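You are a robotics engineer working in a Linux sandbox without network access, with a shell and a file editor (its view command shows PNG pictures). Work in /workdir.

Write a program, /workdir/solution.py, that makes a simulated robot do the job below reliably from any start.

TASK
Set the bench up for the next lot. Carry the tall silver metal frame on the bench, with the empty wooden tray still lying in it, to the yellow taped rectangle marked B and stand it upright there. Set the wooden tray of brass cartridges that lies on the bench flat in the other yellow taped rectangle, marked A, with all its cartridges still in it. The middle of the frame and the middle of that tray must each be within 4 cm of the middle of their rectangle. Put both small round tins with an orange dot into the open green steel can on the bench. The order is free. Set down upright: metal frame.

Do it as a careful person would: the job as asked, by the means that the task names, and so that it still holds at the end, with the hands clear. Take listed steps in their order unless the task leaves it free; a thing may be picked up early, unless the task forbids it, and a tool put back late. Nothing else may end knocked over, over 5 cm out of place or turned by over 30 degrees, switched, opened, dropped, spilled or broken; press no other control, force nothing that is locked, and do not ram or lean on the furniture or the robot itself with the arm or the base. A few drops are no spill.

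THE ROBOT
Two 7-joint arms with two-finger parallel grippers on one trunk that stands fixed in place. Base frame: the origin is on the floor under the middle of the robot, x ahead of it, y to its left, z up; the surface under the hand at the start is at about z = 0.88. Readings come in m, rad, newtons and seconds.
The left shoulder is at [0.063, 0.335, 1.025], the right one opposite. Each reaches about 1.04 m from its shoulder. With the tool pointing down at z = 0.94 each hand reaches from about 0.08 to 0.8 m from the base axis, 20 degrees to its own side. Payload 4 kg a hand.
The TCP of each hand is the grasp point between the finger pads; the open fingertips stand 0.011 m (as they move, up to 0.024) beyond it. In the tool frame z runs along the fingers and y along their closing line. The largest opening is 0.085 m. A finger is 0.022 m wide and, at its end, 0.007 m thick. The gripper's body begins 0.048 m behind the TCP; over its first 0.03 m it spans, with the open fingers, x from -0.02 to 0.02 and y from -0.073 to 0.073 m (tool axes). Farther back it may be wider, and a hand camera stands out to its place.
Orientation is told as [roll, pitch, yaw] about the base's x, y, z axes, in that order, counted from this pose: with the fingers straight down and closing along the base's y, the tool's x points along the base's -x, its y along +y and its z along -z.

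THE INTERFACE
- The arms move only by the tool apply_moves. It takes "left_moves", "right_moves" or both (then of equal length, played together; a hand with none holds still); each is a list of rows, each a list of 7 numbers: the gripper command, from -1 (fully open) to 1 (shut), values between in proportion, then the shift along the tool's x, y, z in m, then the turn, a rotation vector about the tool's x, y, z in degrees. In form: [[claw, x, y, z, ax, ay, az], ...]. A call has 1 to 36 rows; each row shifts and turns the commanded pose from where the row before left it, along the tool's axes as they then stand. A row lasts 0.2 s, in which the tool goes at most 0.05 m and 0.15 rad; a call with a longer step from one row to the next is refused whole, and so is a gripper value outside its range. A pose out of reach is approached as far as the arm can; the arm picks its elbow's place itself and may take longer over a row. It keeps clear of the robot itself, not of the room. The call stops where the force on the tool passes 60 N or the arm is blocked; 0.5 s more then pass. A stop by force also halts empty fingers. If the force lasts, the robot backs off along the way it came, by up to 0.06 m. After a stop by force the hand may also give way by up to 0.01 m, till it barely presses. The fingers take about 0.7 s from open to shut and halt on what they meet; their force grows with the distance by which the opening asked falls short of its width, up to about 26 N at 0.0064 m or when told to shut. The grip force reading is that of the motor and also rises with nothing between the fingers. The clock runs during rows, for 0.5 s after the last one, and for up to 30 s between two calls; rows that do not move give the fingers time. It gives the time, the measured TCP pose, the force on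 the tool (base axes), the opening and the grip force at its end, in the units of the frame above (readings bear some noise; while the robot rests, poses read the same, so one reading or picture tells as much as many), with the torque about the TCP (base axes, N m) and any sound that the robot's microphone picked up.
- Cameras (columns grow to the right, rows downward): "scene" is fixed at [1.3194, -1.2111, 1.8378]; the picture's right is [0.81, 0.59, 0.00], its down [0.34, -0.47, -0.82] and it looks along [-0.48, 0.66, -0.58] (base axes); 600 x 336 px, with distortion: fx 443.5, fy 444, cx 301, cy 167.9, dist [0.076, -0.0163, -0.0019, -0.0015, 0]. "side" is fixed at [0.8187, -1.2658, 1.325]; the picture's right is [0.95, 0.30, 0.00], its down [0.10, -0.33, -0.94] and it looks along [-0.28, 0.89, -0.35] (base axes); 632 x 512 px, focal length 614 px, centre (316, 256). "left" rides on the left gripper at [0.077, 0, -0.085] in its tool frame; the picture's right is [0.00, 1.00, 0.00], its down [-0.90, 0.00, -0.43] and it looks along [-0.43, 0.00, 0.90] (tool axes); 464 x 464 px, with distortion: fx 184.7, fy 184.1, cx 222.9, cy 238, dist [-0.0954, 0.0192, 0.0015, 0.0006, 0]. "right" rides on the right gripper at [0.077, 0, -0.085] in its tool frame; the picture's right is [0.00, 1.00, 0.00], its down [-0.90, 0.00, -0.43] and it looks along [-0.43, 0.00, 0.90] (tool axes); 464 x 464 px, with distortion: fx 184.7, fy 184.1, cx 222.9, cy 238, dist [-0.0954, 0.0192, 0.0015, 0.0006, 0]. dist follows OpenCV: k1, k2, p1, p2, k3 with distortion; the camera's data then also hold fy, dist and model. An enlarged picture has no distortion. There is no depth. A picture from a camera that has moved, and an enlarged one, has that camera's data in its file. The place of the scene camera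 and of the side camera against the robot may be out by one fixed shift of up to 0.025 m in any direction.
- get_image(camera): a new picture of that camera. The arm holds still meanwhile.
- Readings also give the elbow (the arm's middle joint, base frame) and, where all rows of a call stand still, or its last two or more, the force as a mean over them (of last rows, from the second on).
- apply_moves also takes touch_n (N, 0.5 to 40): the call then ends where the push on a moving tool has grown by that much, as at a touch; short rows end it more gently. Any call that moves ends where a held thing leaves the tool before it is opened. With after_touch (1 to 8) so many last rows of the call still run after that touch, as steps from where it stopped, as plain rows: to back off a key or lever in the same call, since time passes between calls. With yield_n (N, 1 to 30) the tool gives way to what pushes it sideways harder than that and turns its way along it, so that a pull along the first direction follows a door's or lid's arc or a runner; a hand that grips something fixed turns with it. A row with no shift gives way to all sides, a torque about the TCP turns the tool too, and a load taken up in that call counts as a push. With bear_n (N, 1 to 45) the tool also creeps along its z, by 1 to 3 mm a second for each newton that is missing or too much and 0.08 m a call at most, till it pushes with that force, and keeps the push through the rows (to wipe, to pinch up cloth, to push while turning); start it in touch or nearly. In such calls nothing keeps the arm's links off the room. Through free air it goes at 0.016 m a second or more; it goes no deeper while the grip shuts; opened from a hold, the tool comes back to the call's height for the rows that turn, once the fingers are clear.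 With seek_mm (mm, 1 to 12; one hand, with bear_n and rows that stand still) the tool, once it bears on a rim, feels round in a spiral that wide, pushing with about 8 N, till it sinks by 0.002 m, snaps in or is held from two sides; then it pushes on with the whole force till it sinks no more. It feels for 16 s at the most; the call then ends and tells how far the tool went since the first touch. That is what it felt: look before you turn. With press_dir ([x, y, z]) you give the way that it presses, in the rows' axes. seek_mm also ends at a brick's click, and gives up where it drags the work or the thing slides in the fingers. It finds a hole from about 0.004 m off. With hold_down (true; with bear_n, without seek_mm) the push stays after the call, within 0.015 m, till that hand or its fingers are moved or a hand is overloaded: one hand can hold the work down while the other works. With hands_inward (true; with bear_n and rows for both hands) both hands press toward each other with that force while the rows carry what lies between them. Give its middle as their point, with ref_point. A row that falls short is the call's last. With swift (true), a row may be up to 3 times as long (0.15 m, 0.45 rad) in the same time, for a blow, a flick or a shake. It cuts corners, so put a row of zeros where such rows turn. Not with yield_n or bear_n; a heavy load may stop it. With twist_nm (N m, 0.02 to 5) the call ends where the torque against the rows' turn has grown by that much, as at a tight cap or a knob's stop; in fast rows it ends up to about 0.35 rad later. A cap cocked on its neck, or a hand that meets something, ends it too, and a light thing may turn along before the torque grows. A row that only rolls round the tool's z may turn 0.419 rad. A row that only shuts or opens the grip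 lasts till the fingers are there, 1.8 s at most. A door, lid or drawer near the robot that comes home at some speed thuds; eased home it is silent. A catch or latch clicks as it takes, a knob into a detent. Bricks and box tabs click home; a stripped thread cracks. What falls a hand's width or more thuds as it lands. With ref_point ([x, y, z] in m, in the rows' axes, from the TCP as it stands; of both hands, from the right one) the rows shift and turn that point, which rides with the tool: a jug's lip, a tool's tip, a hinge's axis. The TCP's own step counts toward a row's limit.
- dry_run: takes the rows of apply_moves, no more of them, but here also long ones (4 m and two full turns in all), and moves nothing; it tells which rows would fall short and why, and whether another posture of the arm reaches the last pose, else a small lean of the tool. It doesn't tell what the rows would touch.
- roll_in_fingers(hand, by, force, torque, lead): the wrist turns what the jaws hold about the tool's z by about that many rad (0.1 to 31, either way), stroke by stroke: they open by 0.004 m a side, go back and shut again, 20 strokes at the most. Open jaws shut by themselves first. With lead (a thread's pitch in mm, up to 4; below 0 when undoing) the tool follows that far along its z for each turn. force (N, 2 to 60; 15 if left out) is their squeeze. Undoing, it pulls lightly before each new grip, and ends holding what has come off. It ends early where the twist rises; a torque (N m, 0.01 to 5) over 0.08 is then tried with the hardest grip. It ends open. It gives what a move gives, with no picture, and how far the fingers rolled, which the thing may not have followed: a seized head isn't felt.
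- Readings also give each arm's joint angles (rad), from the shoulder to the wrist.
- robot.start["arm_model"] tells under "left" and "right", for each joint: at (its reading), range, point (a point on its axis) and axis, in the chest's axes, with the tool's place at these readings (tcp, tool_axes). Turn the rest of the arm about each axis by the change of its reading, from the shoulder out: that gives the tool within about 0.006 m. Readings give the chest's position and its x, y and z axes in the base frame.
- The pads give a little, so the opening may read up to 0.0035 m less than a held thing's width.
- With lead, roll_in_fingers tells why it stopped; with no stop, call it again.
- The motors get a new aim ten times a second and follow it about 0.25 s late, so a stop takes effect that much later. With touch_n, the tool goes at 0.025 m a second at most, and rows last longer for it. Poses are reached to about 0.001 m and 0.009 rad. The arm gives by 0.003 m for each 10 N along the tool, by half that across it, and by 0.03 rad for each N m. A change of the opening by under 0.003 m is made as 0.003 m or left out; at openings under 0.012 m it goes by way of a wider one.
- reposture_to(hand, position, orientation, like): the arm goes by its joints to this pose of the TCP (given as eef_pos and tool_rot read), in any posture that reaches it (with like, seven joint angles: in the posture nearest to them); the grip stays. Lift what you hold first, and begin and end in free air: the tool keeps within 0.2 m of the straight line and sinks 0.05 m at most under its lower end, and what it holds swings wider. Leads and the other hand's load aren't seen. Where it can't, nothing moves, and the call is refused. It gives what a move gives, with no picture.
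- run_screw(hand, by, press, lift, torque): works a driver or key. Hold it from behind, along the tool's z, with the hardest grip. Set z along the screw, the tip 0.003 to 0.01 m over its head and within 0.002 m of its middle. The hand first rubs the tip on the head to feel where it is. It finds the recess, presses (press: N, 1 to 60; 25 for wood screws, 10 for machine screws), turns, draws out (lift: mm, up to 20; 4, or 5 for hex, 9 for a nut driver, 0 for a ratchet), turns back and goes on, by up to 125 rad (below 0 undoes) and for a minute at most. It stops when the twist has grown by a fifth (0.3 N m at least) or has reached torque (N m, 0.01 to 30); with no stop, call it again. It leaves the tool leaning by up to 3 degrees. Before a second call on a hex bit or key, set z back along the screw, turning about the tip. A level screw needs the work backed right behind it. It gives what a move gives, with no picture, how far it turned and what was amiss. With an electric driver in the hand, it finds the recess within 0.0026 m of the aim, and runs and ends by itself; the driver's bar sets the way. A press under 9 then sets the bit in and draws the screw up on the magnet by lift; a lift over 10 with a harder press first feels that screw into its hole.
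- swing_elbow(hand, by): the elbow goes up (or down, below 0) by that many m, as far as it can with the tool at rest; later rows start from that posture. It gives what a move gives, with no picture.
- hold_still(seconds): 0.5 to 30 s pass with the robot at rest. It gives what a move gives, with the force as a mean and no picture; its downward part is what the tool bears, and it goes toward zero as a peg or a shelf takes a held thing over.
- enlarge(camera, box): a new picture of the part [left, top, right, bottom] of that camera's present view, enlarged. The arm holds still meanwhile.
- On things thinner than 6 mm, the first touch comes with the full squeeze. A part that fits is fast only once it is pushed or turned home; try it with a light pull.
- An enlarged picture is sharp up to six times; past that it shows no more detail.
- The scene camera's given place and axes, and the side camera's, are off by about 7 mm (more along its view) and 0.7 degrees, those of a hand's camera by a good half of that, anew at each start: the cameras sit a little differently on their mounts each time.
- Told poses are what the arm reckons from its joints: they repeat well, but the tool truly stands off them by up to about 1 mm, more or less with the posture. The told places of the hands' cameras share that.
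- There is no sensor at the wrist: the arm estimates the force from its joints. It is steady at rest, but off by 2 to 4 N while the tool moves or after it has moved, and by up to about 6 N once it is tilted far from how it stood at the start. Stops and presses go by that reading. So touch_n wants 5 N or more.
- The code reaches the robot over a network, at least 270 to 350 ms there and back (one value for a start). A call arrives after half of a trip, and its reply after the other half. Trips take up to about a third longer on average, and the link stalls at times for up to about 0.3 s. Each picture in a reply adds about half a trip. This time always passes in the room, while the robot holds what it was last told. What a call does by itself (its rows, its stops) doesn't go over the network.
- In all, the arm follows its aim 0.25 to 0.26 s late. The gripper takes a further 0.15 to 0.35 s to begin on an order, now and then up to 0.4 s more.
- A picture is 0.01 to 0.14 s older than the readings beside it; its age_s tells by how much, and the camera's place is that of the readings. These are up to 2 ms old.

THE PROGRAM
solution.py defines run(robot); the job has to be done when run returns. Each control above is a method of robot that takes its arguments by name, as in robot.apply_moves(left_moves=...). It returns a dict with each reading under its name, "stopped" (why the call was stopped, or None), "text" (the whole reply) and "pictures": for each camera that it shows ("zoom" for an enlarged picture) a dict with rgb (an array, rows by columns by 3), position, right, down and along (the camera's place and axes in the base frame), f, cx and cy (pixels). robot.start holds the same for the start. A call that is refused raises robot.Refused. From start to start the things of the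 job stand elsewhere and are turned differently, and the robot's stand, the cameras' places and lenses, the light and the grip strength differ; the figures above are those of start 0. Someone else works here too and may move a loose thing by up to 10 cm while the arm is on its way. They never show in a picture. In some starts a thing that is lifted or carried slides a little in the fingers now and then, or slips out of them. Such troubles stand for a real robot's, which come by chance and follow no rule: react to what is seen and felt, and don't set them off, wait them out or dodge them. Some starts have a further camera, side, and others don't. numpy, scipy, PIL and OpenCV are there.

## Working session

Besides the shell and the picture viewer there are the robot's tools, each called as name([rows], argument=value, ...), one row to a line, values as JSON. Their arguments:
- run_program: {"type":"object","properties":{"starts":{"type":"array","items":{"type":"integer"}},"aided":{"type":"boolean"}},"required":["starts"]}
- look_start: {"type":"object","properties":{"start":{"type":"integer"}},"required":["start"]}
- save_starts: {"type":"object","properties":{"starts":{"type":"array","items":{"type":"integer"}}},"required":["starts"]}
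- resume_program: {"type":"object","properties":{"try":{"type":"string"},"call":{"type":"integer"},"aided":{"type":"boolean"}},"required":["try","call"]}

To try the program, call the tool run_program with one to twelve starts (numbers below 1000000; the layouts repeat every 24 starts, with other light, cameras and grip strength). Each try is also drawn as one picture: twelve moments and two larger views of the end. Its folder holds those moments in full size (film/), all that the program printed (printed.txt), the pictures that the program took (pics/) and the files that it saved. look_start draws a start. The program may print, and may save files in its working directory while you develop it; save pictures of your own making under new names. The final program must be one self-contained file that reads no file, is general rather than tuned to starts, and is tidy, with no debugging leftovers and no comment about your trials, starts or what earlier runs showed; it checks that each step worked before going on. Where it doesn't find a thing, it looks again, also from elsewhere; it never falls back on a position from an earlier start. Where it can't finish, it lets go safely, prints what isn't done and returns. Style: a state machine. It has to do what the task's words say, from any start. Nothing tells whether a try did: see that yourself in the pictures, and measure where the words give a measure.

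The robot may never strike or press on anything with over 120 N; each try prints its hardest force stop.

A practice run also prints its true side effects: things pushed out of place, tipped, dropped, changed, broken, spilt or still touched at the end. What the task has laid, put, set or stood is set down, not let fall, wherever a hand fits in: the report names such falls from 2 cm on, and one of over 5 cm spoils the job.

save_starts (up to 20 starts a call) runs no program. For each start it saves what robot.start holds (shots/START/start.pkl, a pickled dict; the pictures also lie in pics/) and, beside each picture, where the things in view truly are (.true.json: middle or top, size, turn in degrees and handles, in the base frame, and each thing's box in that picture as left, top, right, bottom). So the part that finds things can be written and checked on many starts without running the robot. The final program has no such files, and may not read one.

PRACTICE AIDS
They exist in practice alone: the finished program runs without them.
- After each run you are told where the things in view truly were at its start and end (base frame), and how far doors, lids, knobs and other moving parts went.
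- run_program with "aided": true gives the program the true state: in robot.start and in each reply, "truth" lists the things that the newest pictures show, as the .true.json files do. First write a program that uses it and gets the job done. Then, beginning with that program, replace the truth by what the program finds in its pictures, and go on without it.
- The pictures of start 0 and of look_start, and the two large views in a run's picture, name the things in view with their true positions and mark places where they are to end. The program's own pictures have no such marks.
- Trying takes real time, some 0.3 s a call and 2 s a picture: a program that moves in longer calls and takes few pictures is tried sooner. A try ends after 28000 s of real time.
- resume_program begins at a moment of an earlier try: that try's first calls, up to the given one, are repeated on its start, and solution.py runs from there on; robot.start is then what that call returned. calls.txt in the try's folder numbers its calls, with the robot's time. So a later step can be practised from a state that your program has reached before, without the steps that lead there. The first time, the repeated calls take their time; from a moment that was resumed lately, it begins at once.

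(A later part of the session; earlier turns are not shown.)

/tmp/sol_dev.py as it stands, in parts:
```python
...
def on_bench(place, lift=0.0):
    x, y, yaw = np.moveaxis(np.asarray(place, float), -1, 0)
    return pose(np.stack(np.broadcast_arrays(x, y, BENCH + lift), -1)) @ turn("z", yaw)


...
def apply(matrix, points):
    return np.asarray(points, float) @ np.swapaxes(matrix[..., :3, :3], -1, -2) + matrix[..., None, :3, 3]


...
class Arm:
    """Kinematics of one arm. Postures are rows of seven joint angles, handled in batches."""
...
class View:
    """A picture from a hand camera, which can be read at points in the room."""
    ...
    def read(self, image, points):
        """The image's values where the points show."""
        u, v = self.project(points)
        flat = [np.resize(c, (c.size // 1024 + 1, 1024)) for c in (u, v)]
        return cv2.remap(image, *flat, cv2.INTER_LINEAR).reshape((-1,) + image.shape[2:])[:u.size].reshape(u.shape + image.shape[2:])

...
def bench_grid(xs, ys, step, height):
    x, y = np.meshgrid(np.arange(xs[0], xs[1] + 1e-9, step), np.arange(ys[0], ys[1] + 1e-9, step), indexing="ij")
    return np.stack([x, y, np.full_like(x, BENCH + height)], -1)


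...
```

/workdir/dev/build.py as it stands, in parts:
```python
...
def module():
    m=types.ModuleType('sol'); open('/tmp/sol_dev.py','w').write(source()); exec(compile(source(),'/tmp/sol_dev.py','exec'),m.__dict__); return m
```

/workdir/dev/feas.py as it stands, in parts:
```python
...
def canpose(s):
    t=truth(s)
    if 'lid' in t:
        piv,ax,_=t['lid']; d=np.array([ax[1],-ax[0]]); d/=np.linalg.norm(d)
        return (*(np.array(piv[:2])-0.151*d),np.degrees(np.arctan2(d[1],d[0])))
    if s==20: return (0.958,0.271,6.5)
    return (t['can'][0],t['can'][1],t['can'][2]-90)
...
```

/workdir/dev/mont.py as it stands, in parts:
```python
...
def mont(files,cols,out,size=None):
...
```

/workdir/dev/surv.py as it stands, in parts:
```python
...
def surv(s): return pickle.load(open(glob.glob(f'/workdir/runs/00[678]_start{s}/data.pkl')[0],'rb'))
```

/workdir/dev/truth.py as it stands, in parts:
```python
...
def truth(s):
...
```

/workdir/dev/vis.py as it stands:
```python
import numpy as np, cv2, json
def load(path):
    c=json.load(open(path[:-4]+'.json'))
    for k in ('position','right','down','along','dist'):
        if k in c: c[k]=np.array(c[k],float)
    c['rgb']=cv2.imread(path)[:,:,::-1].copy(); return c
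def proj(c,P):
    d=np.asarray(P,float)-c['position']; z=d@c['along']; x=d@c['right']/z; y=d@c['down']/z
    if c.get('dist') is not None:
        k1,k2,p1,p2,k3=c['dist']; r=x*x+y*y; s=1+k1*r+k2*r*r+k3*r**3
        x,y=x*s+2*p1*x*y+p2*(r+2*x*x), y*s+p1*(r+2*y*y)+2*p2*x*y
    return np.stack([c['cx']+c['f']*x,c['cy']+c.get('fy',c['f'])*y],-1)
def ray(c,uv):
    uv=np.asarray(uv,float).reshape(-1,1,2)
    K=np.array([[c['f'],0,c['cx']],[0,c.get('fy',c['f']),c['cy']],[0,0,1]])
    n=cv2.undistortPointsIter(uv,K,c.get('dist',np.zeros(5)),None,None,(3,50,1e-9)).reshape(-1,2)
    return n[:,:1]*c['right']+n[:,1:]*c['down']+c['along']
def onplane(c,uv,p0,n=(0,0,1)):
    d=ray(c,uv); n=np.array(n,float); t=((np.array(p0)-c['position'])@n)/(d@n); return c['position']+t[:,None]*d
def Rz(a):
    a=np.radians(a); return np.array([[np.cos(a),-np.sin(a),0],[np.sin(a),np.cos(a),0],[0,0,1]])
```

```bash
cd /workdir; for f in build.py par.sh t_can.py t_plan.py t_mount.py t_find.py t_tin.py surv.py truth.py mont.py ov.py xlib.py; do echo "#### $f"; cat dev/$f; done; cat solution.py; ls runs
```

```text
#### build.py
import glob,types,sys
def source(skip=()): return ''.join(open(f).read() for f in sorted(glob.glob('/workdir/src/*.py')) if not any(k in f for k in skip))
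def module():
    m=types.ModuleType('sol'); open('/tmp/sol_dev.py','w').write(source()); exec(compile(source(),'/tmp/sol_dev.py','exec'),m.__dict__); return m
#### par.sh
#!/bin/bash
export OMP_NUM_THREADS=1 OPENBLAS_NUM_THREADS=1
cd /workdir
python3 $1 ${2:-0,1,2,3,4,5,6,7,8,9,10,11} > v/f1.txt 2>&1 &
python3 $1 ${3:-12,13,14,15,16,17,18,19,20,21,22,23} > v/f2.txt 2>&1
wait; cat v/f1.txt v/f2.txt
#### t_can.py
import sys,time; sys.path.insert(0,'/workdir/dev')
from build import module; from truth import *; from feas import canpose
m=module()
for s in map(int,sys.argv[1].split(',')):
    t=truth(s); arm=m.Arm(surv(s)['start'],'left'); c=canpose(s); can=np.array([c[0],c[1],np.radians(c[2])])
    fr=np.array([*t['frame'][:2],np.radians(t['frame'][2])])
    obs=m.placed(m.FITTINGS[1:3],(*t['B'][:2],0))+m.placed([m.span((-0.082,0.082),(-0.066,0.066),(0,0.33))],fr)
    inside=[]
    for k in range(2):
        t0=time.time(); e=m.CanEntry(arm,can,m.pose([0,0,0.015]),obs,inside); w=e.search(np.array([0,0.3,0,1.6,0,1.2,0]))
        T=arm.tool(w); tin=e.tin_at(w[-1]); inside.append((*tin[:2],0))
        loc=m.apply(np.linalg.inv(m.on_bench(can)),[tin])[0]
        tr,ok=arm.track(w[:1],arm.tool(m.polyline(w,6))[None])
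        print(s,k,'room',np.round(e.room(w),4),'drop %.3f'%e.drop(w[-1]),'loc',loc[:2].round(3),'z',T[-1,:3,2].round(2),'x',T[-1,:3,0].round(2),'q0',w[0].round(2),'dev %.3f'%np.abs(tr[0,-1]-w[-1]).max(),ok[0],'%.0fs'%(time.time()-t0),flush=True)
#### t_plan.py
import sys,time,types; sys.path.insert(0,'/workdir/dev')
from build import module; from truth import *; from feas import canpose
m=module()
def pl(p): return np.array([p[0],p[1],np.radians(p[2]) if len(p)>2 else 0])
SURV=np.array([-0.052,-0.264,-0.256,0.907,0.07,1.839,-0.177])
def show(tag,P,t0):
    if not P: print('  ',tag,'NONE','%.0fs'%(time.time()-t0)); return
    p=P[0]; print('  ',tag,p.hand.name,'cost %.2f'%p.cost,'n',len(P),'z',p.option.grip[:3,2].round(2),'goal',p.option.goal.round(2),'q',p.posture.round(1),'%.0fs'%(time.time()-t0),flush=True)
for s in map(int,sys.argv[1].split(',')):
    t=truth(s); H={h:types.SimpleNamespace(name=h,arm=m.Arm(surv(s)['start'],h),posture=SURV.copy()) for h in ('left','right')}
    can=pl(canpose(s)); fr=pl(t['frame']); tr=pl(t['tray']); B=np.array([*t['B'][:2],0]); A=np.array([*t['A'][:2],0]); tins=[pl(x) for x in t['tins']]
    fixed=m.placed([m.BENCH_TOP]+m.FITTINGS,B)+m.TRUNK+m.placed(m.CAN,can)
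    def other(h):
        o=H['left' if h=='right' else 'right']; return o.arm.as_obstacles(SURV+[(-1 if o.name=='left' else 1)*1.0,0,0,0,0,0,0])
    print(s)
    for k,tin in enumerate(tins):
        t0=time.time(); show('tin',m.plan_handling(H['left'],m.TIN_PICK,tin,m.tin_options(tin),fixed+other('left')+m.placed(m.FRAME,fr),m.placed(m.TIN,tins[1-k])),t0)
    def both(style,start,opts): return sorted([p for h in H for p in m.plan_handling(H[h],style,start,opts,fixed+other(h),m.placed(m.TRAY,tr))],key=lambda p:p.cost)
    t0=time.time(); P=both(m.FRAME_CARRY,fr,m.frame_carry_options(B)); show('carry',P,t0)
    if not P or P[0].cost>5:
        t0=time.time(); P=both(m.FRAME_TURN,fr,m.frame_turn_options(fr,B)); show('turn',P,t0); seen=[]
        for p in P:
            if tuple(p.option.goal) in seen: continue
            seen.append(tuple(p.option.goal)); Q=both(m.FRAME_CARRY,p.option.goal,m.frame_carry_options(B))
            if Q and Q[0].cost<4.5: show('turn*',[p],t0); show('carry*',Q,t0); break
    t0=time.time(); show('tray',m.plan_handling(H['right'],m.TRAY_SLIDE,tr,m.tray_options(tr,A),fixed+other('right')+m.placed(m.FRAME,B+[0,0,np.pi/2])),t0)
#### t_mount.py
import sys,time; sys.path.insert(0,'/workdir/dev')
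from build import module; from truth import *
from ov import *; from mont import mont
m=module(); out={}; ims=[]
for s in range(24):
    d=surv(s); r=[]
    for k,h in enumerate(('left','right')):
        t0=time.time()
        a,qa=m.find_mount_error([d['views'][k][1]]); b,qb=m.find_mount_error([d['start']['pictures'][h]]); e,q=m.find_mount_error([d['views'][k][1],d['start']['pictures'][h]]); out[s,h]=e
        r.append('%s roll %5.2f q %.2f dif %s'%((e[:3,3]*1000).round(1),np.degrees(e[1,0]),q,((a-b)[:3,3]*1000).round(1)))
    print(s,*r)
print(np.mean([e[:3,3] for e in out.values()],0),np.std([e[:3,3] for e in out.values()],0),time.time()-t0)
pickle.dump(out,open('/workdir/dev/mounts.pkl','wb'))
#### t_find.py
import sys,time; sys.path.insert(0,'/workdir/dev')
from build import module; from truth import *; from feas import canpose
m=module(); M=pickle.load(open('/workdir/dev/mounts.pkl','rb'))
def err(p,t,per=180): return '(%4.0f %4.0f %5.1f)'%((p[0]-t[0])*1e3,(p[1]-t[1])*1e3,m.wrap(np.degrees(p[2])-t[2],per))
for s in map(int,sys.argv[1].split(',')):
    d=surv(s); t=truth(s); t0=time.time()
    V=[m.View(d['views'][k][1],M[s,h],0.085) for k,h in enumerate(('left','right'))]
    sp=m.find_spots(V); tr,tq=m.find_tray(V); fr,fq=m.find_frame(V,tr.place); cn,cq,c2=m.find_can(V,m.placed(m.FRAME_HULL,fr.place)); tr=m.fit(m.TRAY_SHAPE,V[1:],tr.place,0.016,0.1,m.placed(m.FRAME_HULL,fr.place))
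    print('%2d'%s,'B',err(sp[0],(*t['B'][:2],0)),'A',err(sp[1],(*t['A'][:2],0)),'tray',err(tr.place,t['tray']),'%.2f %.2f'%(tr.quality,tq),'fr',err(fr.place,t['frame']),'%.2f'%fr.quality,'can',err(cn.place,canpose(s),360),'%.2f/%.2f'%(cn.quality,c2),err(cq.place,canpose(s)),'%.2f'%cq.quality,'%.0fs'%(time.time()-t0),flush=True)
#### t_tin.py
import sys,time; sys.path.insert(0,'/workdir/dev')
from build import module; from truth import *; from feas import canpose
m=module(); M=pickle.load(open('/workdir/dev/mounts.pkl','rb'))
def pl(p): return np.array([p[0],p[1],np.radians(p[2]) if len(p)>2 else 0])
for s in map(int,sys.argv[1].split(',')):
    d=surv(s); t=truth(s); t0=time.time()
    V=[m.View(d['views'][k][1],M[s,h],0.085) for k,h in enumerate(('left','right'))]
    Z=[m.View(d['views'][3+k][1],M[s,h],0.085,V[k].white) for k,h in enumerate(('left','right'))]
    bx=m.placed(m.FRAME_HULL,pl(t['frame']))+m.placed([m.CAN_BODY,m.CAN_LID],pl(canpose(s)))+m.placed(m.TRAY,pl(t['tray']))
    C=m.tin_candidates(V,bx); r=[]
    for c in C[:5]:
        e=min(m.apart(c.place,x) for x in t['tins']); f=m.fit(m.TIN_SHAPE,V,c.place,0.008,0,bx)
        r.append('%s%.2f/%.2f'%('*' if e<0.02 else '(%.2f,%.2f)'%tuple(c.place[:2]),c.quality,f.quality))
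    sp=m.find_spots(V)
    print(s,len(C),*r,[m.read_letter(z,p) for z in Z for p in sp],'%.0fs'%(time.time()-t0))
#### surv.py
import pickle,glob
def surv(s): return pickle.load(open(glob.glob(f'/workdir/runs/00[678]_start{s}/data.pkl')[0],'rb'))
#### truth.py
import pickle,glob,json,numpy as np
from surv import surv
def truth(s):
    s=s%24
    T=list(surv(s)['truth'])
    for f in glob.glob(f'/workdir/shots/{s}/pics/*.true.json'): T+=json.load(open(f))['things']
    o={'tins':[]}
    for t in T:
        n=t['name']
        if n=='metal frame': o['frame']=(*t['centre'][:2],t['yaw'])
        elif n=='part-filled wooden tray': o['tray']=(*t['centre'][:2],t['yaw'])
        elif n=='taped spot A': o['A']=(*t['top'][:2],t['yaw'])
        elif n=='taped spot B': o['B']=(*t['top'][:2],t['yaw'])
        elif n.startswith('orange'):
            if tuple(t['centre'][:2]) not in o['tins']: o['tins'].append(tuple(t['centre'][:2]))
        elif n=='can lid': o['lid']=(t['pivot'],t['axis'],t['centre'])
        elif 'can' in n and 'latch' not in n: o['can']=(*t.get('centre',t.get('top'))[:2],t['yaw']); o['canraw']=t
    return o
#### mont.py
import sys, cv2, numpy as np, os
def mont(files,cols,out,size=None):
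    ims=[cv2.imread(f) if isinstance(f,str) else f for f in files]
    if size: ims=[cv2.resize(i,None,fx=size/max(i.shape[:2]),fy=size/max(i.shape[:2]),interpolation=cv2.INTER_AREA if size<max(i.shape[:2]) else cv2.INTER_CUBIC) for i in ims]
    h=max(i.shape[0] for i in ims); w=max(i.shape[1] for i in ims)
    rows=(len(ims)+cols-1)//cols
    M=np.zeros((rows*h,cols*w,3),np.uint8)
    for k,(f,im) in enumerate(zip(files,ims)):
        im=im.copy()
        if isinstance(f,str): cv2.putText(im,os.path.basename(f)[:-4],(5,16),0,0.5,(0,255,255),1)
        M[k//cols*h:k//cols*h+im.shape[0],k%cols*w:k%cols*w+im.shape[1]]=im
    cv2.imwrite(out,M)
if __name__=='__main__':
    mont(sys.argv[4:],int(sys.argv[2]),sys.argv[1],int(sys.argv[3]) or None)
#### ov.py
import numpy as np, cv2
from vis import *
EDG=[(a,b) for a in range(8) for b in range(a) if bin(a^b).count('1')==1]
SG=np.array([[(i>>k&1)*2-1 for k in range(3)] for i in range(8)])
def up(c,k,g=0.7):
    im=cv2.resize(c['rgb'][:,:,::-1].copy(),None,fx=k,fy=k,interpolation=cv2.INTER_CUBIC); return ((im/255)**g*255).astype(np.uint8)
def line(im,c,a,b,k,col=(0,0,255)):
    P=np.linspace(a,b,12)
    if (((P-c['position'])@c['along'])<0.02).any(): return
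    uv=(proj(c,P)+0.5)*k-0.5
    if np.abs(uv).max()>1e4: return
    cv2.polylines(im,[np.round(uv*16).astype(np.int32)],False,col,1,cv2.LINE_AA,4)
def box(im,c,ctr,R,h,k,col=(0,0,255)):
    V=ctr+(SG*h)@R.T
    for a,b in EDG: line(im,c,V[a],V[b],k,col)
def lohi(im,c,lo,hi,k,col=(0,0,255)):
    lo,hi=np.array(lo),np.array(hi); box(im,c,(lo+hi)/2,np.eye(3),(hi-lo)/2,k,col)
#### xlib.py
import numpy as np, pickle, cv2
from scipy.spatial.transform import Rotation as Rot
R0=np.diag([-1.,1,-1])
def rpy2R(r): return Rot.from_euler('xyz',r).as_matrix()@R0
def R2rpy(R): return Rot.from_matrix(R@R0).as_euler('xyz')
def Rd(r,p,y): return rpy2R(np.radians([r,p,y]))
class X:
    def __init__(s,robot):
        s.r=robot; s.s=robot.start; s.g={'left':-1,'right':-1}; s.n=0; s.log=[]
    def pose(s,h): return np.array(s.s[h+'_eef_pos']),rpy2R(s.s[h+'_tool_rot'])
    def rep(s,h,tag=''):
        d=s.s
        print(tag,'t',d['t'],h,d[h+'_eef_pos'],d[h+'_tool_rot'],'F',d[h+'_contact_force'],'M',d[h+'_moment'],'w',d[h+'_gripper_width'],d[h+'_finger_force'],'q',d[h+'_joint angles'],'el',d[h+'_elbow'],'STOP',d['stopped'])
    def rows(s,h,p,R,step,turn,p0=None,Ra=None):
        if p0 is None: p0,Ra=s.pose(h)
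        if R is None: R=Ra
        rv=Rot.from_matrix(Ra.T@R).as_rotvec()
        n=max(1,int(np.ceil(max(np.linalg.norm(p-p0)/step,np.linalg.norm(rv)/turn))))
        rows=[];Rc=Ra
        for i in range(n):
            rows.append([s.g[h],*(Rc.T@(p-p0)/n),*np.degrees(rv/n)])
            Rc=Rc@Rot.from_rotvec(rv/n).as_matrix()
        return [[float(v) for v in r] for r in rows]
    def go(s,h,p,R=None,step=0.04,turn=0.12,tag='go',**kw):
        rows=s.rows(h,np.array(p,float),R,step,turn)
        for i in range(0,len(rows),36):
            s.s=s.r.apply_moves(**{h+'_moves':rows[i:i+36]},**kw)
            if s.s['stopped']: break
        s.rep(h,tag); return s.s
    def by(s,h,d,**kw): return s.go(h,s.pose(h)[0]+np.array(d),**kw)
    def grip(s,h,g,n=1):
        s.g[h]=g; s.s=s.r.apply_moves(**{h+'_moves':[[g,0,0,0,0,0,0]]*n}); s.rep(h,'grip')
    def width(s,h,w): s.grip(h,float(np.clip(1-2*w/0.085,-1,1)))
    def still(s,h,t=0.6): s.s=s.r.hold_still(seconds=t); s.rep(h,'still')
    def pic(s,c):
        o=s.r.get_image(camera=c); return o['pictures'][c]
    def zoom(s,c,box):
        o=s.r.enlarge(camera=c,box=[int(b) for b in box]); return o['pictures']['zoom']
    def zoom_at(s,c,P,rad):
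        cam=s.r.start['pictures'][c]; d=np.array(P)-cam['position']; z=d@cam['along']
        u=cam['cx']+cam['f']*(d@cam['right'])/z; v=cam['cy']+cam['f']*(d@cam['down'])/z; r=cam['f']*rad/z
        H,W=cam['rgb'].shape[:2]
        return s.zoom(c,[max(0,u-r),max(0,v-r),min(W,u+r),min(H,v+r)])
def tool(z,x):
    z=np.array(z,float); z/=np.linalg.norm(z); x=np.array(x,float); x=x-z*(x@z); x/=np.linalg.norm(x)
    return np.stack([x,np.cross(z,x),z],1)
def u(a,el=0):
    a,el=np.radians([a,el]); return np.array([np.cos(a)*np.cos(el),np.sin(a)*np.cos(el),np.sin(el)])
def repo(x,arms,h,p,R,like=None,tag='repo'):
    q0=np.array(x.s[h+'_joint angles']) if like is None else np.array(like)
    qs=arms[h].ik(np.array(p,float),R)
    q=qs[np.argmin(((qs-q0)**2).sum(1))]
    print('want',np.round(q,3))
    try:
        x.s=x.r.reposture_to(hand=h,position=[float(v) for v in p],orientation=[float(v) for v in R2rpy(R)],like=[float(v) for v in q])
        print(x.s['text'][-300:] if x.n==0 else ''); x.n+=1
    except x.r.Refused as e: print('REFUSED',e)
    x.rep(h,tag)
import numpy as np, pickle, cv2
from scipy.spatial.transform import Rotation as Rot
R0=np.diag([-1.,1,-1])
def rpy2R(r): return Rot.from_euler('xyz',r).as_matrix()@R0
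def R2rpy(R): return Rot.from_matrix(R@R0).as_euler('xyz')
def Rd(r,p,y): return rpy2R(np.radians([r,p,y]))
class X:
    def __init__(s,robot):
        s.r=robot; s.s=robot.start; s.g={'left':-1,'right':-1}; s.n=0; s.log=[]
    def pose(s,h): return np.array(s.s[h+'_eef_pos']),rpy2R(s.s[h+'_tool_rot'])
    def rep(s,h,tag=''):
        d=s.s
        print(tag,'t',d['t'],h,d[h+'_eef_pos'],d[h+'_tool_rot'],'F',d[h+'_contact_force'],'M',d[h+'_moment'],'w',d[h+'_gripper_width'],d[h+'_finger_force'],'q',d[h+'_joint angles'],'el',d[h+'_elbow'],'STOP',d['stopped'])
    def rows(s,h,p,R,step,turn,p0=None,Ra=None):
        if p0 is None: p0,Ra=s.pose(h)
        if R is None: R=Ra
        rv=Rot.from_matrix(Ra.T@R).as_rotvec()
        n=max(1,int(np.ceil(max(np.linalg.norm(p-p0)/step,np.linalg.norm(rv)/turn))))
        rows=[];Rc=Ra
        for i in range(n):
            rows.append([s.g[h],*(Rc.T@(p-p0)/n),*np.degrees(rv/n)])
            Rc=Rc@Rot.from_rotvec(rv/n).as_matrix()
        return [[float(v) for v in r] for r in rows]
    def go(s,h,p,R=None,step=0.04,turn=0.12,tag='go',**kw):
        rows=s.rows(h,np.array(p,float),R,step,turn)
        for i in range(0,len(rows),36):
            s.s=s.r.apply_moves(**{h+'_moves':rows[i:i+36]},**kw)
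            if s.s['stopped']: break
        s.rep(h,tag); return s.s
    def by(s,h,d,**kw): return s.go(h,s.pose(h)[0]+np.array(d),**kw)
    def grip(s,h,g,n=1):
        s.g[h]=g; s.s=s.r.apply_moves(**{h+'_moves':[[g,0,0,0,0,0,0]]*n}); s.rep(h,'grip')
    def width(s,h,w): s.grip(h,float(np.clip(1-2*w/0.085,-1,1)))
    def still(s,h,t=0.6): s.s=s.r.hold_still(seconds=t); s.rep(h,'still')
    def pic(s,c):
        o=s.r.get_image(camera=c); return o['pictures'][c]
    def zoom(s,c,box):
        o=s.r.enlarge(camera=c,box=[int(b) for b in box]); return o['pictures']['zoom']
    def zoom_at(s,c,P,rad):
        cam=s.r.start['pictures'][c]; d=np.array(P)-cam['position']; z=d@cam['along']
        u=cam['cx']+cam['f']*(d@cam['right'])/z; v=cam['cy']+cam['f']*(d@cam['down'])/z; r=cam['f']*rad/z
        H,W=cam['rgb'].shape[:2]
        return s.zoom(c,[max(0,u-r),max(0,v-r),min(W,u+r),min(H,v+r)])
def tool(z,x):
    z=np.array(z,float); z/=np.linalg.norm(z); x=np.array(x,float); x=x-z*(x@z); x/=np.linalg.norm(x)
    return np.stack([x,np.cross(z,x),z],1)
def u(a,el=0):
    a,el=np.radians([a,el]); return np.array([np.cos(a)*np.cos(el),np.sin(a)*np.cos(el),np.sin(el)])
def repo(x,arms,h,p,R,like=None,tag='repo'):
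    q0=np.array(x.s[h+'_joint angles']) if like is None else np.array(like)
    qs=arms[h].ik(np.array(p,float),R)
    q=qs[np.argmin(((qs-q0)**2).sum(1))]
    print('want',np.round(q,3))
    try:
        x.s=x.r.reposture_to(hand=h,position=[float(v) for v in p],orientation=[float(v) for v in R2rpy(R)],like=[float(v) for v in q])
        print(x.s['text'][-300:] if x.n==0 else ''); x.n+=1
    except x.r.Refused as e: print('REFUSED',e)
    x.rep(h,tag)
import numpy as np
from scipy.spatial.transform import Rotation as Rot
class Arm:
    def __init__(s,start,hand):
        m=start['arm_model'][hand]; A=np.array(start['chest axes']).T; o=np.array(start['chest position'])
        s.at=np.array(m['at']); s.lo,s.hi=np.array(m['range']).T
        s.pt=np.array(m['point'])@A.T+o; s.ax=np.array(m['axis'])@A.T; s.ax/=np.linalg.norm(s.ax,axis=1)[:,None]
        s.tcp=np.array(m['tcp'])@A.T+o; s.R=Rot.from_matrix(A@np.array(m['tool_axes']).T).as_matrix()
        s.K=np.array([np.cross(np.eye(3),a) for a in s.ax]); s.K2=s.K@s.K
    def fk(s,q):
        q=np.atleast_2d(q); d=q-s.at; n=len(q)
        L=np.eye(3)+np.sin(d)[:,:,None,None]*s.K+(1-np.cos(d))[:,:,None,None]*s.K2
        R=np.empty((n,7,3,3)); P=np.empty((n,8,3)); R[:,0]=L[:,0]; P[:,0]=s.pt[0]
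        pts=np.vstack([s.pt,s.tcp])
        for j in range(7):
            if j: R[:,j]=R[:,j-1]@L[:,j]
            P[:,j+1]=P[:,j]+R[:,j]@(pts[j+1]-pts[j])
        ax=np.einsum('njab,jb->nja',R,s.ax)
        return P,ax,R[:,6]@s.R
    def step(s,q,p,R,damp=1e-4,cap=0.4):
        P,ax,Rt=s.fk(q)
        e=np.concatenate([p-P[:,7],0.3*Rot.from_matrix(R@Rt.transpose(0,2,1)).as_rotvec()],1)
        J=np.concatenate([np.cross(ax,P[:,7:]-P[:,:7]),0.3*ax],2).transpose(0,2,1)
        dq=(J.transpose(0,2,1)@np.linalg.solve(J@J.transpose(0,2,1)+damp*np.eye(6),e[:,:,None]))[:,:,0]
        dq*=np.minimum(1,cap/(np.abs(dq).max(1,keepdims=True)+1e-9))
        return q+dq,np.linalg.norm(e,axis=1)
    def ik(s,p,R,n=150,m=0.05,seed=0):
        q=np.random.default_rng(seed).uniform(s.lo,s.hi,(n,7)); q[:,1]=np.abs(q[:,1])*0.6; q[:,[0,2]]*=0.6
        for i in range(30):
            q,e=s.step(q,p,R,1e-3 if i<20 else 1e-5,0.6)
            q[:,::2]=(q[:,::2]+np.pi)%(2*np.pi)-np.pi; q[:,1::2]=np.clip(q[:,1::2],s.lo[1::2]+m,s.hi[1::2]-m)
        ok=(e<5e-4)&(q>s.lo+m-1e-6).all(1)&(q<s.hi-m+1e-6).all(1)
        return q[ok]
    def track(s,q,p0,R0,p1,R1,n=30):
        q=np.atleast_2d(q); rv=Rot.from_matrix(R1@R0.T).as_rotvec(); out=[]
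        for t in np.arange(1,n+1)/n:
            for k in range(2): q,e=s.step(q,p0+t*(p1-p0),Rot.from_rotvec(rv*t).as_matrix()@R0,1e-6)
            out.append(q)
        return np.array(out)
def run(robot):
    x=X(robot); arms={h:Arm(robot.start,h) for h in ('left','right')}
    N=[0,-0.2,0,1,0,1.7,0]; D={'start':robot.start,'views':[]}; truth={}
    def keep(o,c):
        D['views'].append((c,o['pictures'][c if c in o['pictures'] else 'zoom'],{k:v for k,v in o.items() if k not in('pictures','truth')}))
        for t in o['truth']: truth[(t['name'],tuple(t.get('centre',t.get('top'))))]=t
    for h,s in (('left',1),('right',-1)):
        R=tool(u(0,-52),u(0)); p=np.array([0.33,0.27*s,1.55])-R@[0.077,0,-0.085]
        repo(x,arms,h,p,R,like=N)
    for c in ('left','right','scene'): keep(robot.get_image(camera=c),c)
    keep(robot.enlarge(camera='left',box=[120,40,340,260]),'left')
    keep(robot.enlarge(camera='right',box=[20,40,240,260]),'right')
    D['truth']=list(truth.values())
    for t in D['truth']:
        if 'can' in t['name']: print({k:t[k] for k in t if k in('name','centre','top','size','yaw','pivot','now','foot_top_z')})
    pickle.dump(D,open('data.pkl','wb'))
003_start1
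004_start1
005_start1
006_start0
006_start19
006_start7
007_start1
007_start10
007_start11
007_start12
007_start13
007_start2
007_start3
007_start4
007_start5
007_start6
007_start8
007_start9
008_start14
008_start15
008_start16
008_start17
008_start18
008_start20
008_start21
008_start22
008_start23
```

```bash
cd /workdir; cat dev/e2.py dev/e3.py | head -120; python3 - <<'E'
import sys; sys.path.insert(0,'dev')
from truth import *; from mont import mont; import cv2
from feas import canpose
for s in range(24):
    t=truth(s); print(s,'B',t['B'][:2],'fr',np.round(t['frame'],2),'tray',np.round(t['tray'],2),'tins',np.round(t['tins'],2).tolist(),'can',np.round(canpose(s),2))
d=surv(1)
mont([v[1]['rgb'][:,:,::-1] for v in d['views'][:3]],3,'v/a.png')
E
```

```text
def run(robot):
    x=X(robot); arms={h:Arm(robot.start,h) for h in ('left','right')}
    S=[]
    def shot(h,rad=0.2,back=0.14):
        p,R=x.pose(h); z=x.zoom_at('side',p-R[:,2]*back,rad); S.append((z,dict((k,v) for k,v in x.s.items() if k!='pictures')))
    cam=robot.start['pictures']['side']; p=np.array([0.45,0.42,1.0]); d=p-cam['position']; az=np.degrees(np.arctan2(d[1],d[0])); print('az',az)
    x.go('left',[0.4,0.42,1.1])
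    repo(x,arms,'left',p,tool([0,0,-1],u(az+90)),like=[0,0.3,0,1.5,0,1.3,0]); shot('left')
    x.width('left',0.052); shot('left')
    x.go('left',p,tool([0,0,-1],u(az))); shot('left'); shot('left',0.1,0.06)
    x.grip('left',1); shot('left',0.1,0.06)
    x.grip('left',-1); shot('left',0.1,0.06)
    x.go('left',p,tool([0,0,-1],u(az+180))); shot('left')
    S.append((x.pic('side'),dict((k,v) for k,v in x.s.items() if k!='pictures')))
    S.append((x.pic('scene'),dict((k,v) for k,v in x.s.items() if k!='pictures')))
    pickle.dump(S,open('shots.pkl','wb'))
    # frame, level grip
    C=np.array([0.515,0.041,1.178]); a=u(-60); R=tool(a,u(30))
    repo(x,arms,'left',C-a*0.12,R)
    x.pic('side');x.pic('left')
    x.go('left',C,step=0.015)
    x.pic('side');x.pic('left')
    x.still('left'); x.grip('left',1); x.still('left')
    x.by('left',[0,0,0.025],step=0.006); x.still('left')
    x.pic('side');x.pic('left')
    print([t for t in x.pic('side') and x.r.get_image(camera='side')['truth'] if 'frame' in t['name'] or 'empty' in t['name']])
    x.go('left',[0.55,0.05,1.203],tool(u(0),u(90)),step=0.015,turn=0.05); x.still('left')
    print([t for t in x.r.get_image(camera='side')['truth'] if 'frame' in t['name'] or 'empty' in t['name']])
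    x.go('left',[0.8,0.07,1.203],step=0.015); x.still('left')
    print([t for t in x.r.get_image(camera='side')['truth'] if 'frame' in t['name'] or 'empty' in t['name']])
    x.go('left',[0.8,0.07,1.178],step=0.004); x.still('left')
    x.grip('left',-1)
    x.go('left',[0.65,0.07,1.178],step=0.02); x.pic('side')
def run(robot):
    x=X(robot); arms={h:Arm(robot.start,h) for h in ('left','right')}
    def tr(*names,cam='side'):
        print('   ',[(t['name'][:8],t['centre'],t['yaw'],t['tilt'],t['foot_top_z']) for t in x.r.get_image(camera=cam)['truth'] if any(n in t['name'] for n in names) and 'centre' in t])
    N=[0,0.3,0,1.5,0,1.3,0]
    x.go('left',[0.35,0.42,1.15])
    x.go('right',[0.4,-0.3,1.2])
    C=np.array([0.515,0.041,1.192]); a=u(30,-62); R=tool(a,[0,0,1])
    repo(x,arms,'right',[0.45,-0.2,1.28],R,like=N)
    x.go('right',C-a*0.07); x.go('right',C,step=0.015)
    x.still('right'); x.grip('right',1); x.still('right'); x.pic('right')
    x.by('right',[0,0,0.03],step=0.006); x.still('right'); tr('frame')
    x.still('right',5); tr('frame')
    x.by('right',[0,0,0.02],step=0.006); x.still('right'); tr('frame'); x.pic('right')
    x.by('right',[0,-0.1,0],step=0.015); x.still('right'); tr('frame')
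    x.by('right',[0,0.1,0],step=0.015); x.still('right'); tr('frame')
    x.by('right',[0,0,-0.05],step=0.004); x.still('right'); tr('frame')
    x.grip('right',-1); x.by('right',-a*0.08)
    x.go('right',[0.5,-0.3,1.25],tool(u(0,-62),[0,0,1]))
    # tray
    T=np.array([0.643,-0.529,0.912])+0.071*u(33); R=tool([0,0,-1],u(-57))
    x.go('right',T+[0,0,0.06],R); x.width('right',0.03); x.pic('right')
    x.go('right',T,step=0.01,touch_n=8); x.pic('right'); x.still('right')
    x.grip('right',1); x.still('right'); tr('filled')
    for i in range(4):
        x.by('right',[0,0,0.01],step=0.004); x.still('right'); tr('filled')
    x.zoom_at('side',T,0.2); x.zoom_at('scene',T,0.2); x.pic('right')
    x.by('right',[0,0,-0.04],step=0.004); x.still('right'); tr('filled')
    x.by('right',[0,0.1,0],step=0.01); x.still('right'); tr('filled')
    x.go('right',x.pose('right')[0],tool([0,0,-1],u(-27)),turn=0.05); x.still('right'); tr('filled'); x.pic('right')
    x.width('right',0.03); x.by('right',[0,0,0.08])
    # tins
    for T,z in (([0.476,0.313,0.902],0.935),([0.555,0.503,0.902],1.09)):
        R=tool([0,0,-1],u(0)); T=np.array(T)
        if z<1: repo(x,arms,'left',T+[0,0,0.15],R,like=N)
        else: x.go('left',T+[0,0,0.15],R)
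        x.width('left',0.075); x.go('left',T,step=0.02); x.grip('left',1); x.by('left',[0,0,0.03]); x.pic('left'); x.go('left',[0.55,0.31,1.12])
        R=tool(u(0,-80),u(0)); x.go('left',[0.76,0.31,1.11],R); x.pic('left')
        x.go('left',[0.76,0.31,z],step=0.015); x.pic('side');x.pic('left'); x.width('left',0.065); print(x.s['text']); x.go('left',[0.76,0.31,1.11]); x.go('left',[0.55,0.4,1.12])
0 B (0.75, 0.02) fr [ 0.38 -0.26 88.  ] tray [  0.47  -0.67 122.  ] tins [[0.42, 0.38], [0.33, 0.29]] can [0.87 0.21 4.  ]
1 B (0.8, 0.07) fr [ 0.52  0.04 30.  ] tray [   0.64   -0.53 -147.  ] tins [[0.48, 0.31], [0.56, 0.5]] can [0.8  0.31 0.  ]
2 B (0.75, 0.07) fr [ 0.42  0.07 53.  ] tray [   0.4    -0.44 -143.  ] tins [[0.37, 0.26], [0.32, 0.34]] can [0.75 0.31 0.  ]
3 B (0.8, 0.02) fr [5.4e-01 1.0e-02 7.1e+01] tray [   0.47   -0.42 -173.  ] tins [[0.41, 0.35], [0.56, 0.45]] can [0.8  0.26 0.  ]
4 B (0.8, 0.07) fr [ 5.2e-01  2.0e-02 -9.6e+01] tray [  0.62  -0.63 -83.  ] tins [[0.5, 0.24], [0.52, 0.41]] can [0.8  0.31 0.  ]
5 B (0.75, 0.07) fr [ 4.30e-01  6.00e-02 -1.34e+02] tray [   0.52   -0.53 -110.  ] tins [[0.49, 0.4], [0.37, 0.29]] can [0.75 0.31 0.  ]
6 B (0.8, 0.12) fr [  0.5    0.04 -16.  ] tray [   0.59   -0.44 -108.  ] tins [[0.51, 0.47], [0.5, 0.27]] can [0.74 0.32 5.  ]
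7 B (0.75, 0.07) fr [ 0.41  0.06 10.  ] tray [   0.4    -0.44 -170.  ] tins [[0.47, 0.34], [0.45, 0.46]] can [  0.78   0.31 179.43]
8 B (0.8, 0.07) fr [ 0.42 -0.21  4.  ] tray [ 0.56 -0.47 34.  ] tins [[0.61, 0.1], [0.46, 0.11]] can [0.8  0.31 0.  ]
9 B (0.75, 0.07) fr [ 0.4 -0.2 36. ] tray [  0.42  -0.46 133.  ] tins [[0.4, 0.06], [0.38, 0.36]] can [0.75 0.31 0.  ]
10 B (0.8, 0.07) fr [  0.49  -0.19 -72.  ] tray [ 0.56 -0.46 74.  ] tins [[0.49, 0.13], [0.43, 0.49]] can [   0.82    0.27 -178.28]
11 B (0.8, 0.12) fr [  0.53   0.04 -28.  ] tray [ 0.7 -0.4 87. ] tins [[0.53, 0.42], [0.48, 0.18]] can [ 0.84  0.33 -4.  ]
12 B (0.85, 0.07) fr [  0.54  -0.1  -54.  ] tray [  0.66  -0.56 117.  ] tins [[0.62, 0.42], [0.44, 0.45]] can [0.85 0.31 0.  ]
13 B (0.8, 0.12) fr [ 4.20e-01  1.20e-01 -1.33e+02] tray [  0.59  -0.44 180.  ] tins [[0.4, 0.42], [0.49, 0.59]] can [ 0.79  0.34 -5.  ]
14 B (0.8, 0.12) fr [ 4.50e-01 -8.00e-02  1.64e+02] tray [ 0.67 -0.47 59.  ] tins [[0.43, 0.21], [0.43, 0.49]] can [0.8  0.36 0.  ]
15 B (0.75, 0.02) fr [  0.4   -0.19 -37.  ] tray [   0.46   -0.5  -121.  ] tins [[0.34, 0.01], [0.48, 0.14]] can [0.75 0.26 0.  ]
16 B (0.8, 0.07) fr [ 0.46 -0.16 84.  ] tray [  0.47  -0.57 158.  ] tins [[0.48, 0.16], [0.55, 0.48]] can [   0.74    0.28 -173.09]
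17 B (0.75, 0.07) fr [ 0.44 -0.1   1.  ] tray [  0.42  -0.58 -91.  ] tins [[0.48, 0.09], [0.47, 0.41]] can [ 0.81  0.26 -2.  ]
18 B (0.85, 0.07) fr [ 6.30e-01  7.00e-02 -1.75e+02] tray [ 0.72 -0.56 -5.  ] tins [[0.47, 0.06], [0.6, 0.46]] can [0.85 0.31 0.  ]
19 B (0.8, 0.07) fr [ 4.90e-01 -2.00e-02 -1.34e+02] tray [   0.59   -0.61 -100.  ] tins [[0.48, 0.18], [0.52, 0.28]] can [  0.85   0.29 174.86]
20 B (0.85, 0.07) fr [0.64 0.09 9.  ] tray [   0.71   -0.59 -166.  ] tins [[0.44, 0.0], [0.51, 0.37]] can [0.96 0.27 6.5 ]
21 B (0.8, 0.07) fr [  0.44  -0.22 116.  ] tray [  0.76  -0.41 -92.  ] tins [[0.52, 0.1], [0.57, 0.19]] can [ 0.78  0.28 -6.  ]
22 B (0.8, 0.07) fr [4.6e-01 6.0e-02 6.8e+01] tray [  0.54  -0.32 -29.  ] tins [[0.56, 0.24], [0.5, 0.55]] can [0.8  0.31 0.  ]
23 B (0.75, 0.07) fr [ 5.20e-01 -1.10e-01  1.74e+02] tray [ 0.57 -0.57 91.  ] tins [[0.48, 0.17], [0.37, 0.38]] can [ 0.85  0.28 -1.  ]
```

View /workdir/v/a.png

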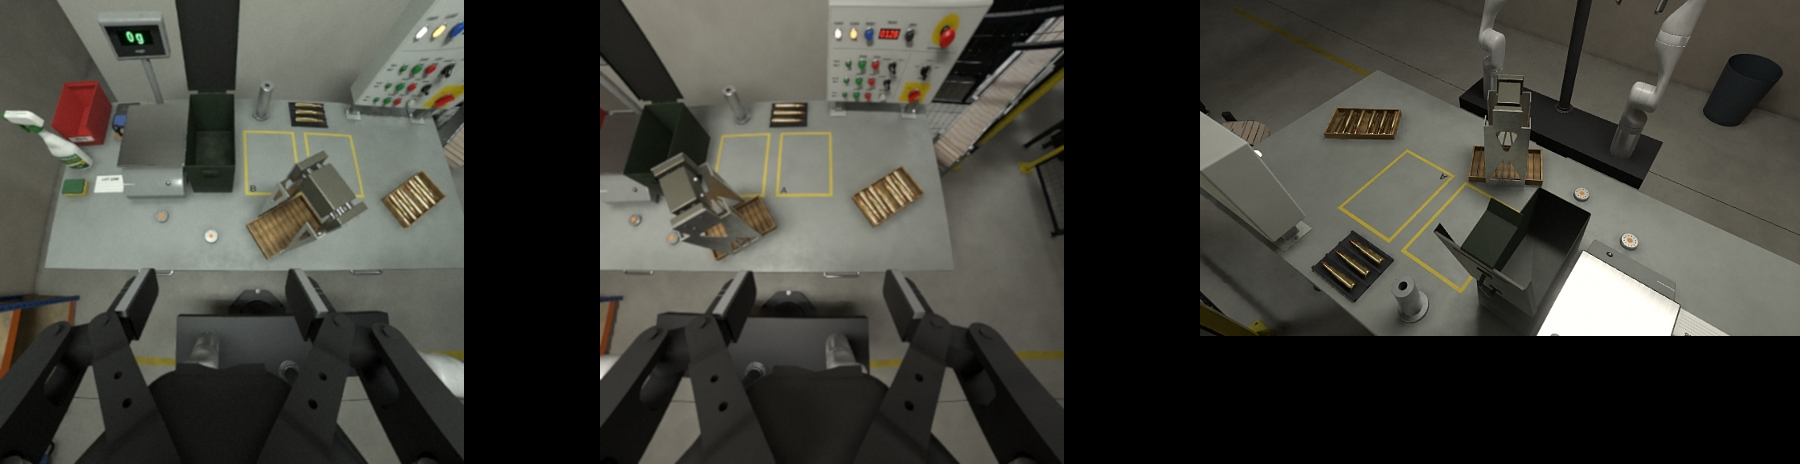

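```bash
cd /workdir; ls runs/005_start1/pics | grep png | tr '\n' ' '; python3 - <<'E'
import sys; sys.path.insert(0,'dev')
from build import module; from truth import *; from mont import mont; import cv2
m=module(); M=pickle.load(open('/workdir/dev/mounts.pkl','rb'))
ims=[]
for s in range(24):
    d=surv(s); t=truth(s); V=m.View(d['views'][1][1],M[s,'right'],0.085)
    pl=np.array([*t['tray'][:2],np.radians(t['tray'][2])])
    P=m.apply(m.on_bench(pl),m.bench_grid((-0.085,0.085),(-0.135,0.135),0.0012,0.02-m.BENCH))
    ims.append(np.clip(V.read(V.rgb,P)*1.3,0,255).astype(np.uint8)[:,:,::-1])
mont(ims,6,'v/a.png')
E
```

```text
000_left.png 000_right.png 000_scene.png 000_side.png 012_right.png 016_side.png 019_side.png 022_side.png 024_right.png 028_side.png 032_side.png 036_side.png 044_right.png 046_right.png 051_side.png 055_side.png 059_side.png 062_side.png 066_side.png 067_zoom.png 068_zoom.png 069_right.png 073_side.png 077_side.png 080_side.png 081_right.png 092_left.png 095_left.png 098_side.png 099_left.png 110_left.png 113_left.png 116_side.png 117_left.png 
```

View /workdir/v/a.png

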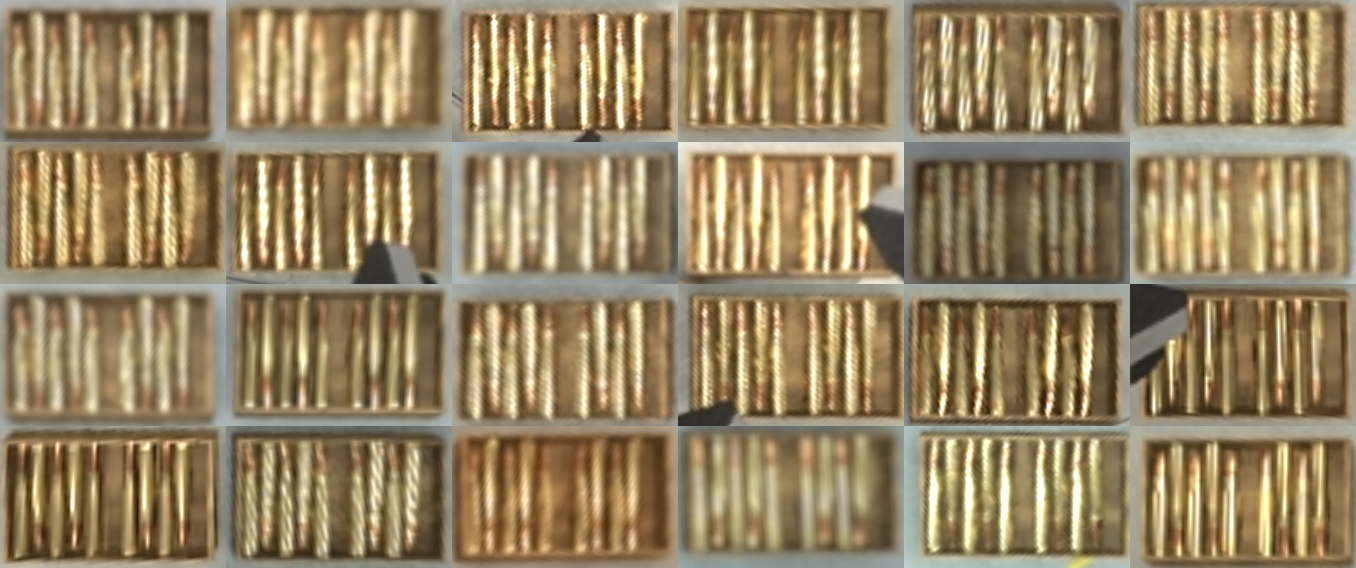

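```bash
cd /workdir; python3 - <<'E'
import sys; sys.path.insert(0,'dev')
from build import module; from truth import *; from mont import mont; import cv2
m=module(); M=pickle.load(open('/workdir/dev/mounts.pkl','rb'))
ims=[]
for s in (0,5,13,20):
    d=surv(s); t=truth(s); V=m.View(d['views'][1][1],M[s,'right'],0.085)
    P=m.apply(m.on_bench([*t['B'][:2],0]),m.bench_grid((-0.5,0.4),(-0.9,0.2),0.0025,-m.BENCH))[::-1,::-1]
    im=np.ascontiguousarray(np.clip(V.read(V.rgb,P)*1.3,0,255).astype(np.uint8)[:,:,::-1]); im[::40,::4]=(0,0,255); im[::4,::40]=(0,0,255); ims.append(im)
mont(ims,4,'v/a.png')
a,z=d['views'][0][1],d['views'][3][1]
print({k:a[k] for k in a if k!='rgb'}); print({k:z[k] for k in z if k!='rgb'},z['rgb'].shape)
arm=m.Arm(d['start'],'left'); r=d['views'][0][2]; print(r.keys())
E
sed -n 1,12p runs/005_start1/calls.txt | cut -c1-200; cut -c1-330 runs/005_start1/printed.txt | grep -a -i -E "STOP [^N]|REFUSED" | head
```

```text
{'position': array([0.3305, 0.2714, 1.5494]), 'right': array([-0.0018, -1.    ,  0.0023]), 'down': array([-0.9768,  0.0013, -0.2142]), 'along': array([ 0.2141, -0.0026, -0.9768]), 'f': 184.7, 'cx': 222.9, 'cy': 238.0, 'fy': 184.1, 'dist': array([-0.0954,  0.0192,  0.0015,  0.0006,  0.    ]), 'model': 'radial', 'age_s': 0.052}
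{'position': array([0.3305, 0.2713, 1.5494]), 'right': array([-0.0018, -1.    ,  0.0023]), 'down': array([-0.9768,  0.0013, -0.2141]), 'along': array([ 0.2141, -0.0026, -0.9768]), 'f': 344.2, 'cx': 217.3, 'cy': 420.8, 'age_s': 0.052} (464, 464, 3)
dict_keys(['stopped', 'text', 'taken'])
1 3.1 s apply_moves
2 5.1 s apply_moves
3 14.1 s reposture_to
4 17.0 s apply_moves
5 19.6 s apply_moves
6 21.1 s hold_still
7 23.1 s apply_moves
8 24.5 s hold_still
9 24.8 s get_image
10 27.0 s apply_moves
11 28.5 s hold_still
12 28.9 s get_image
```

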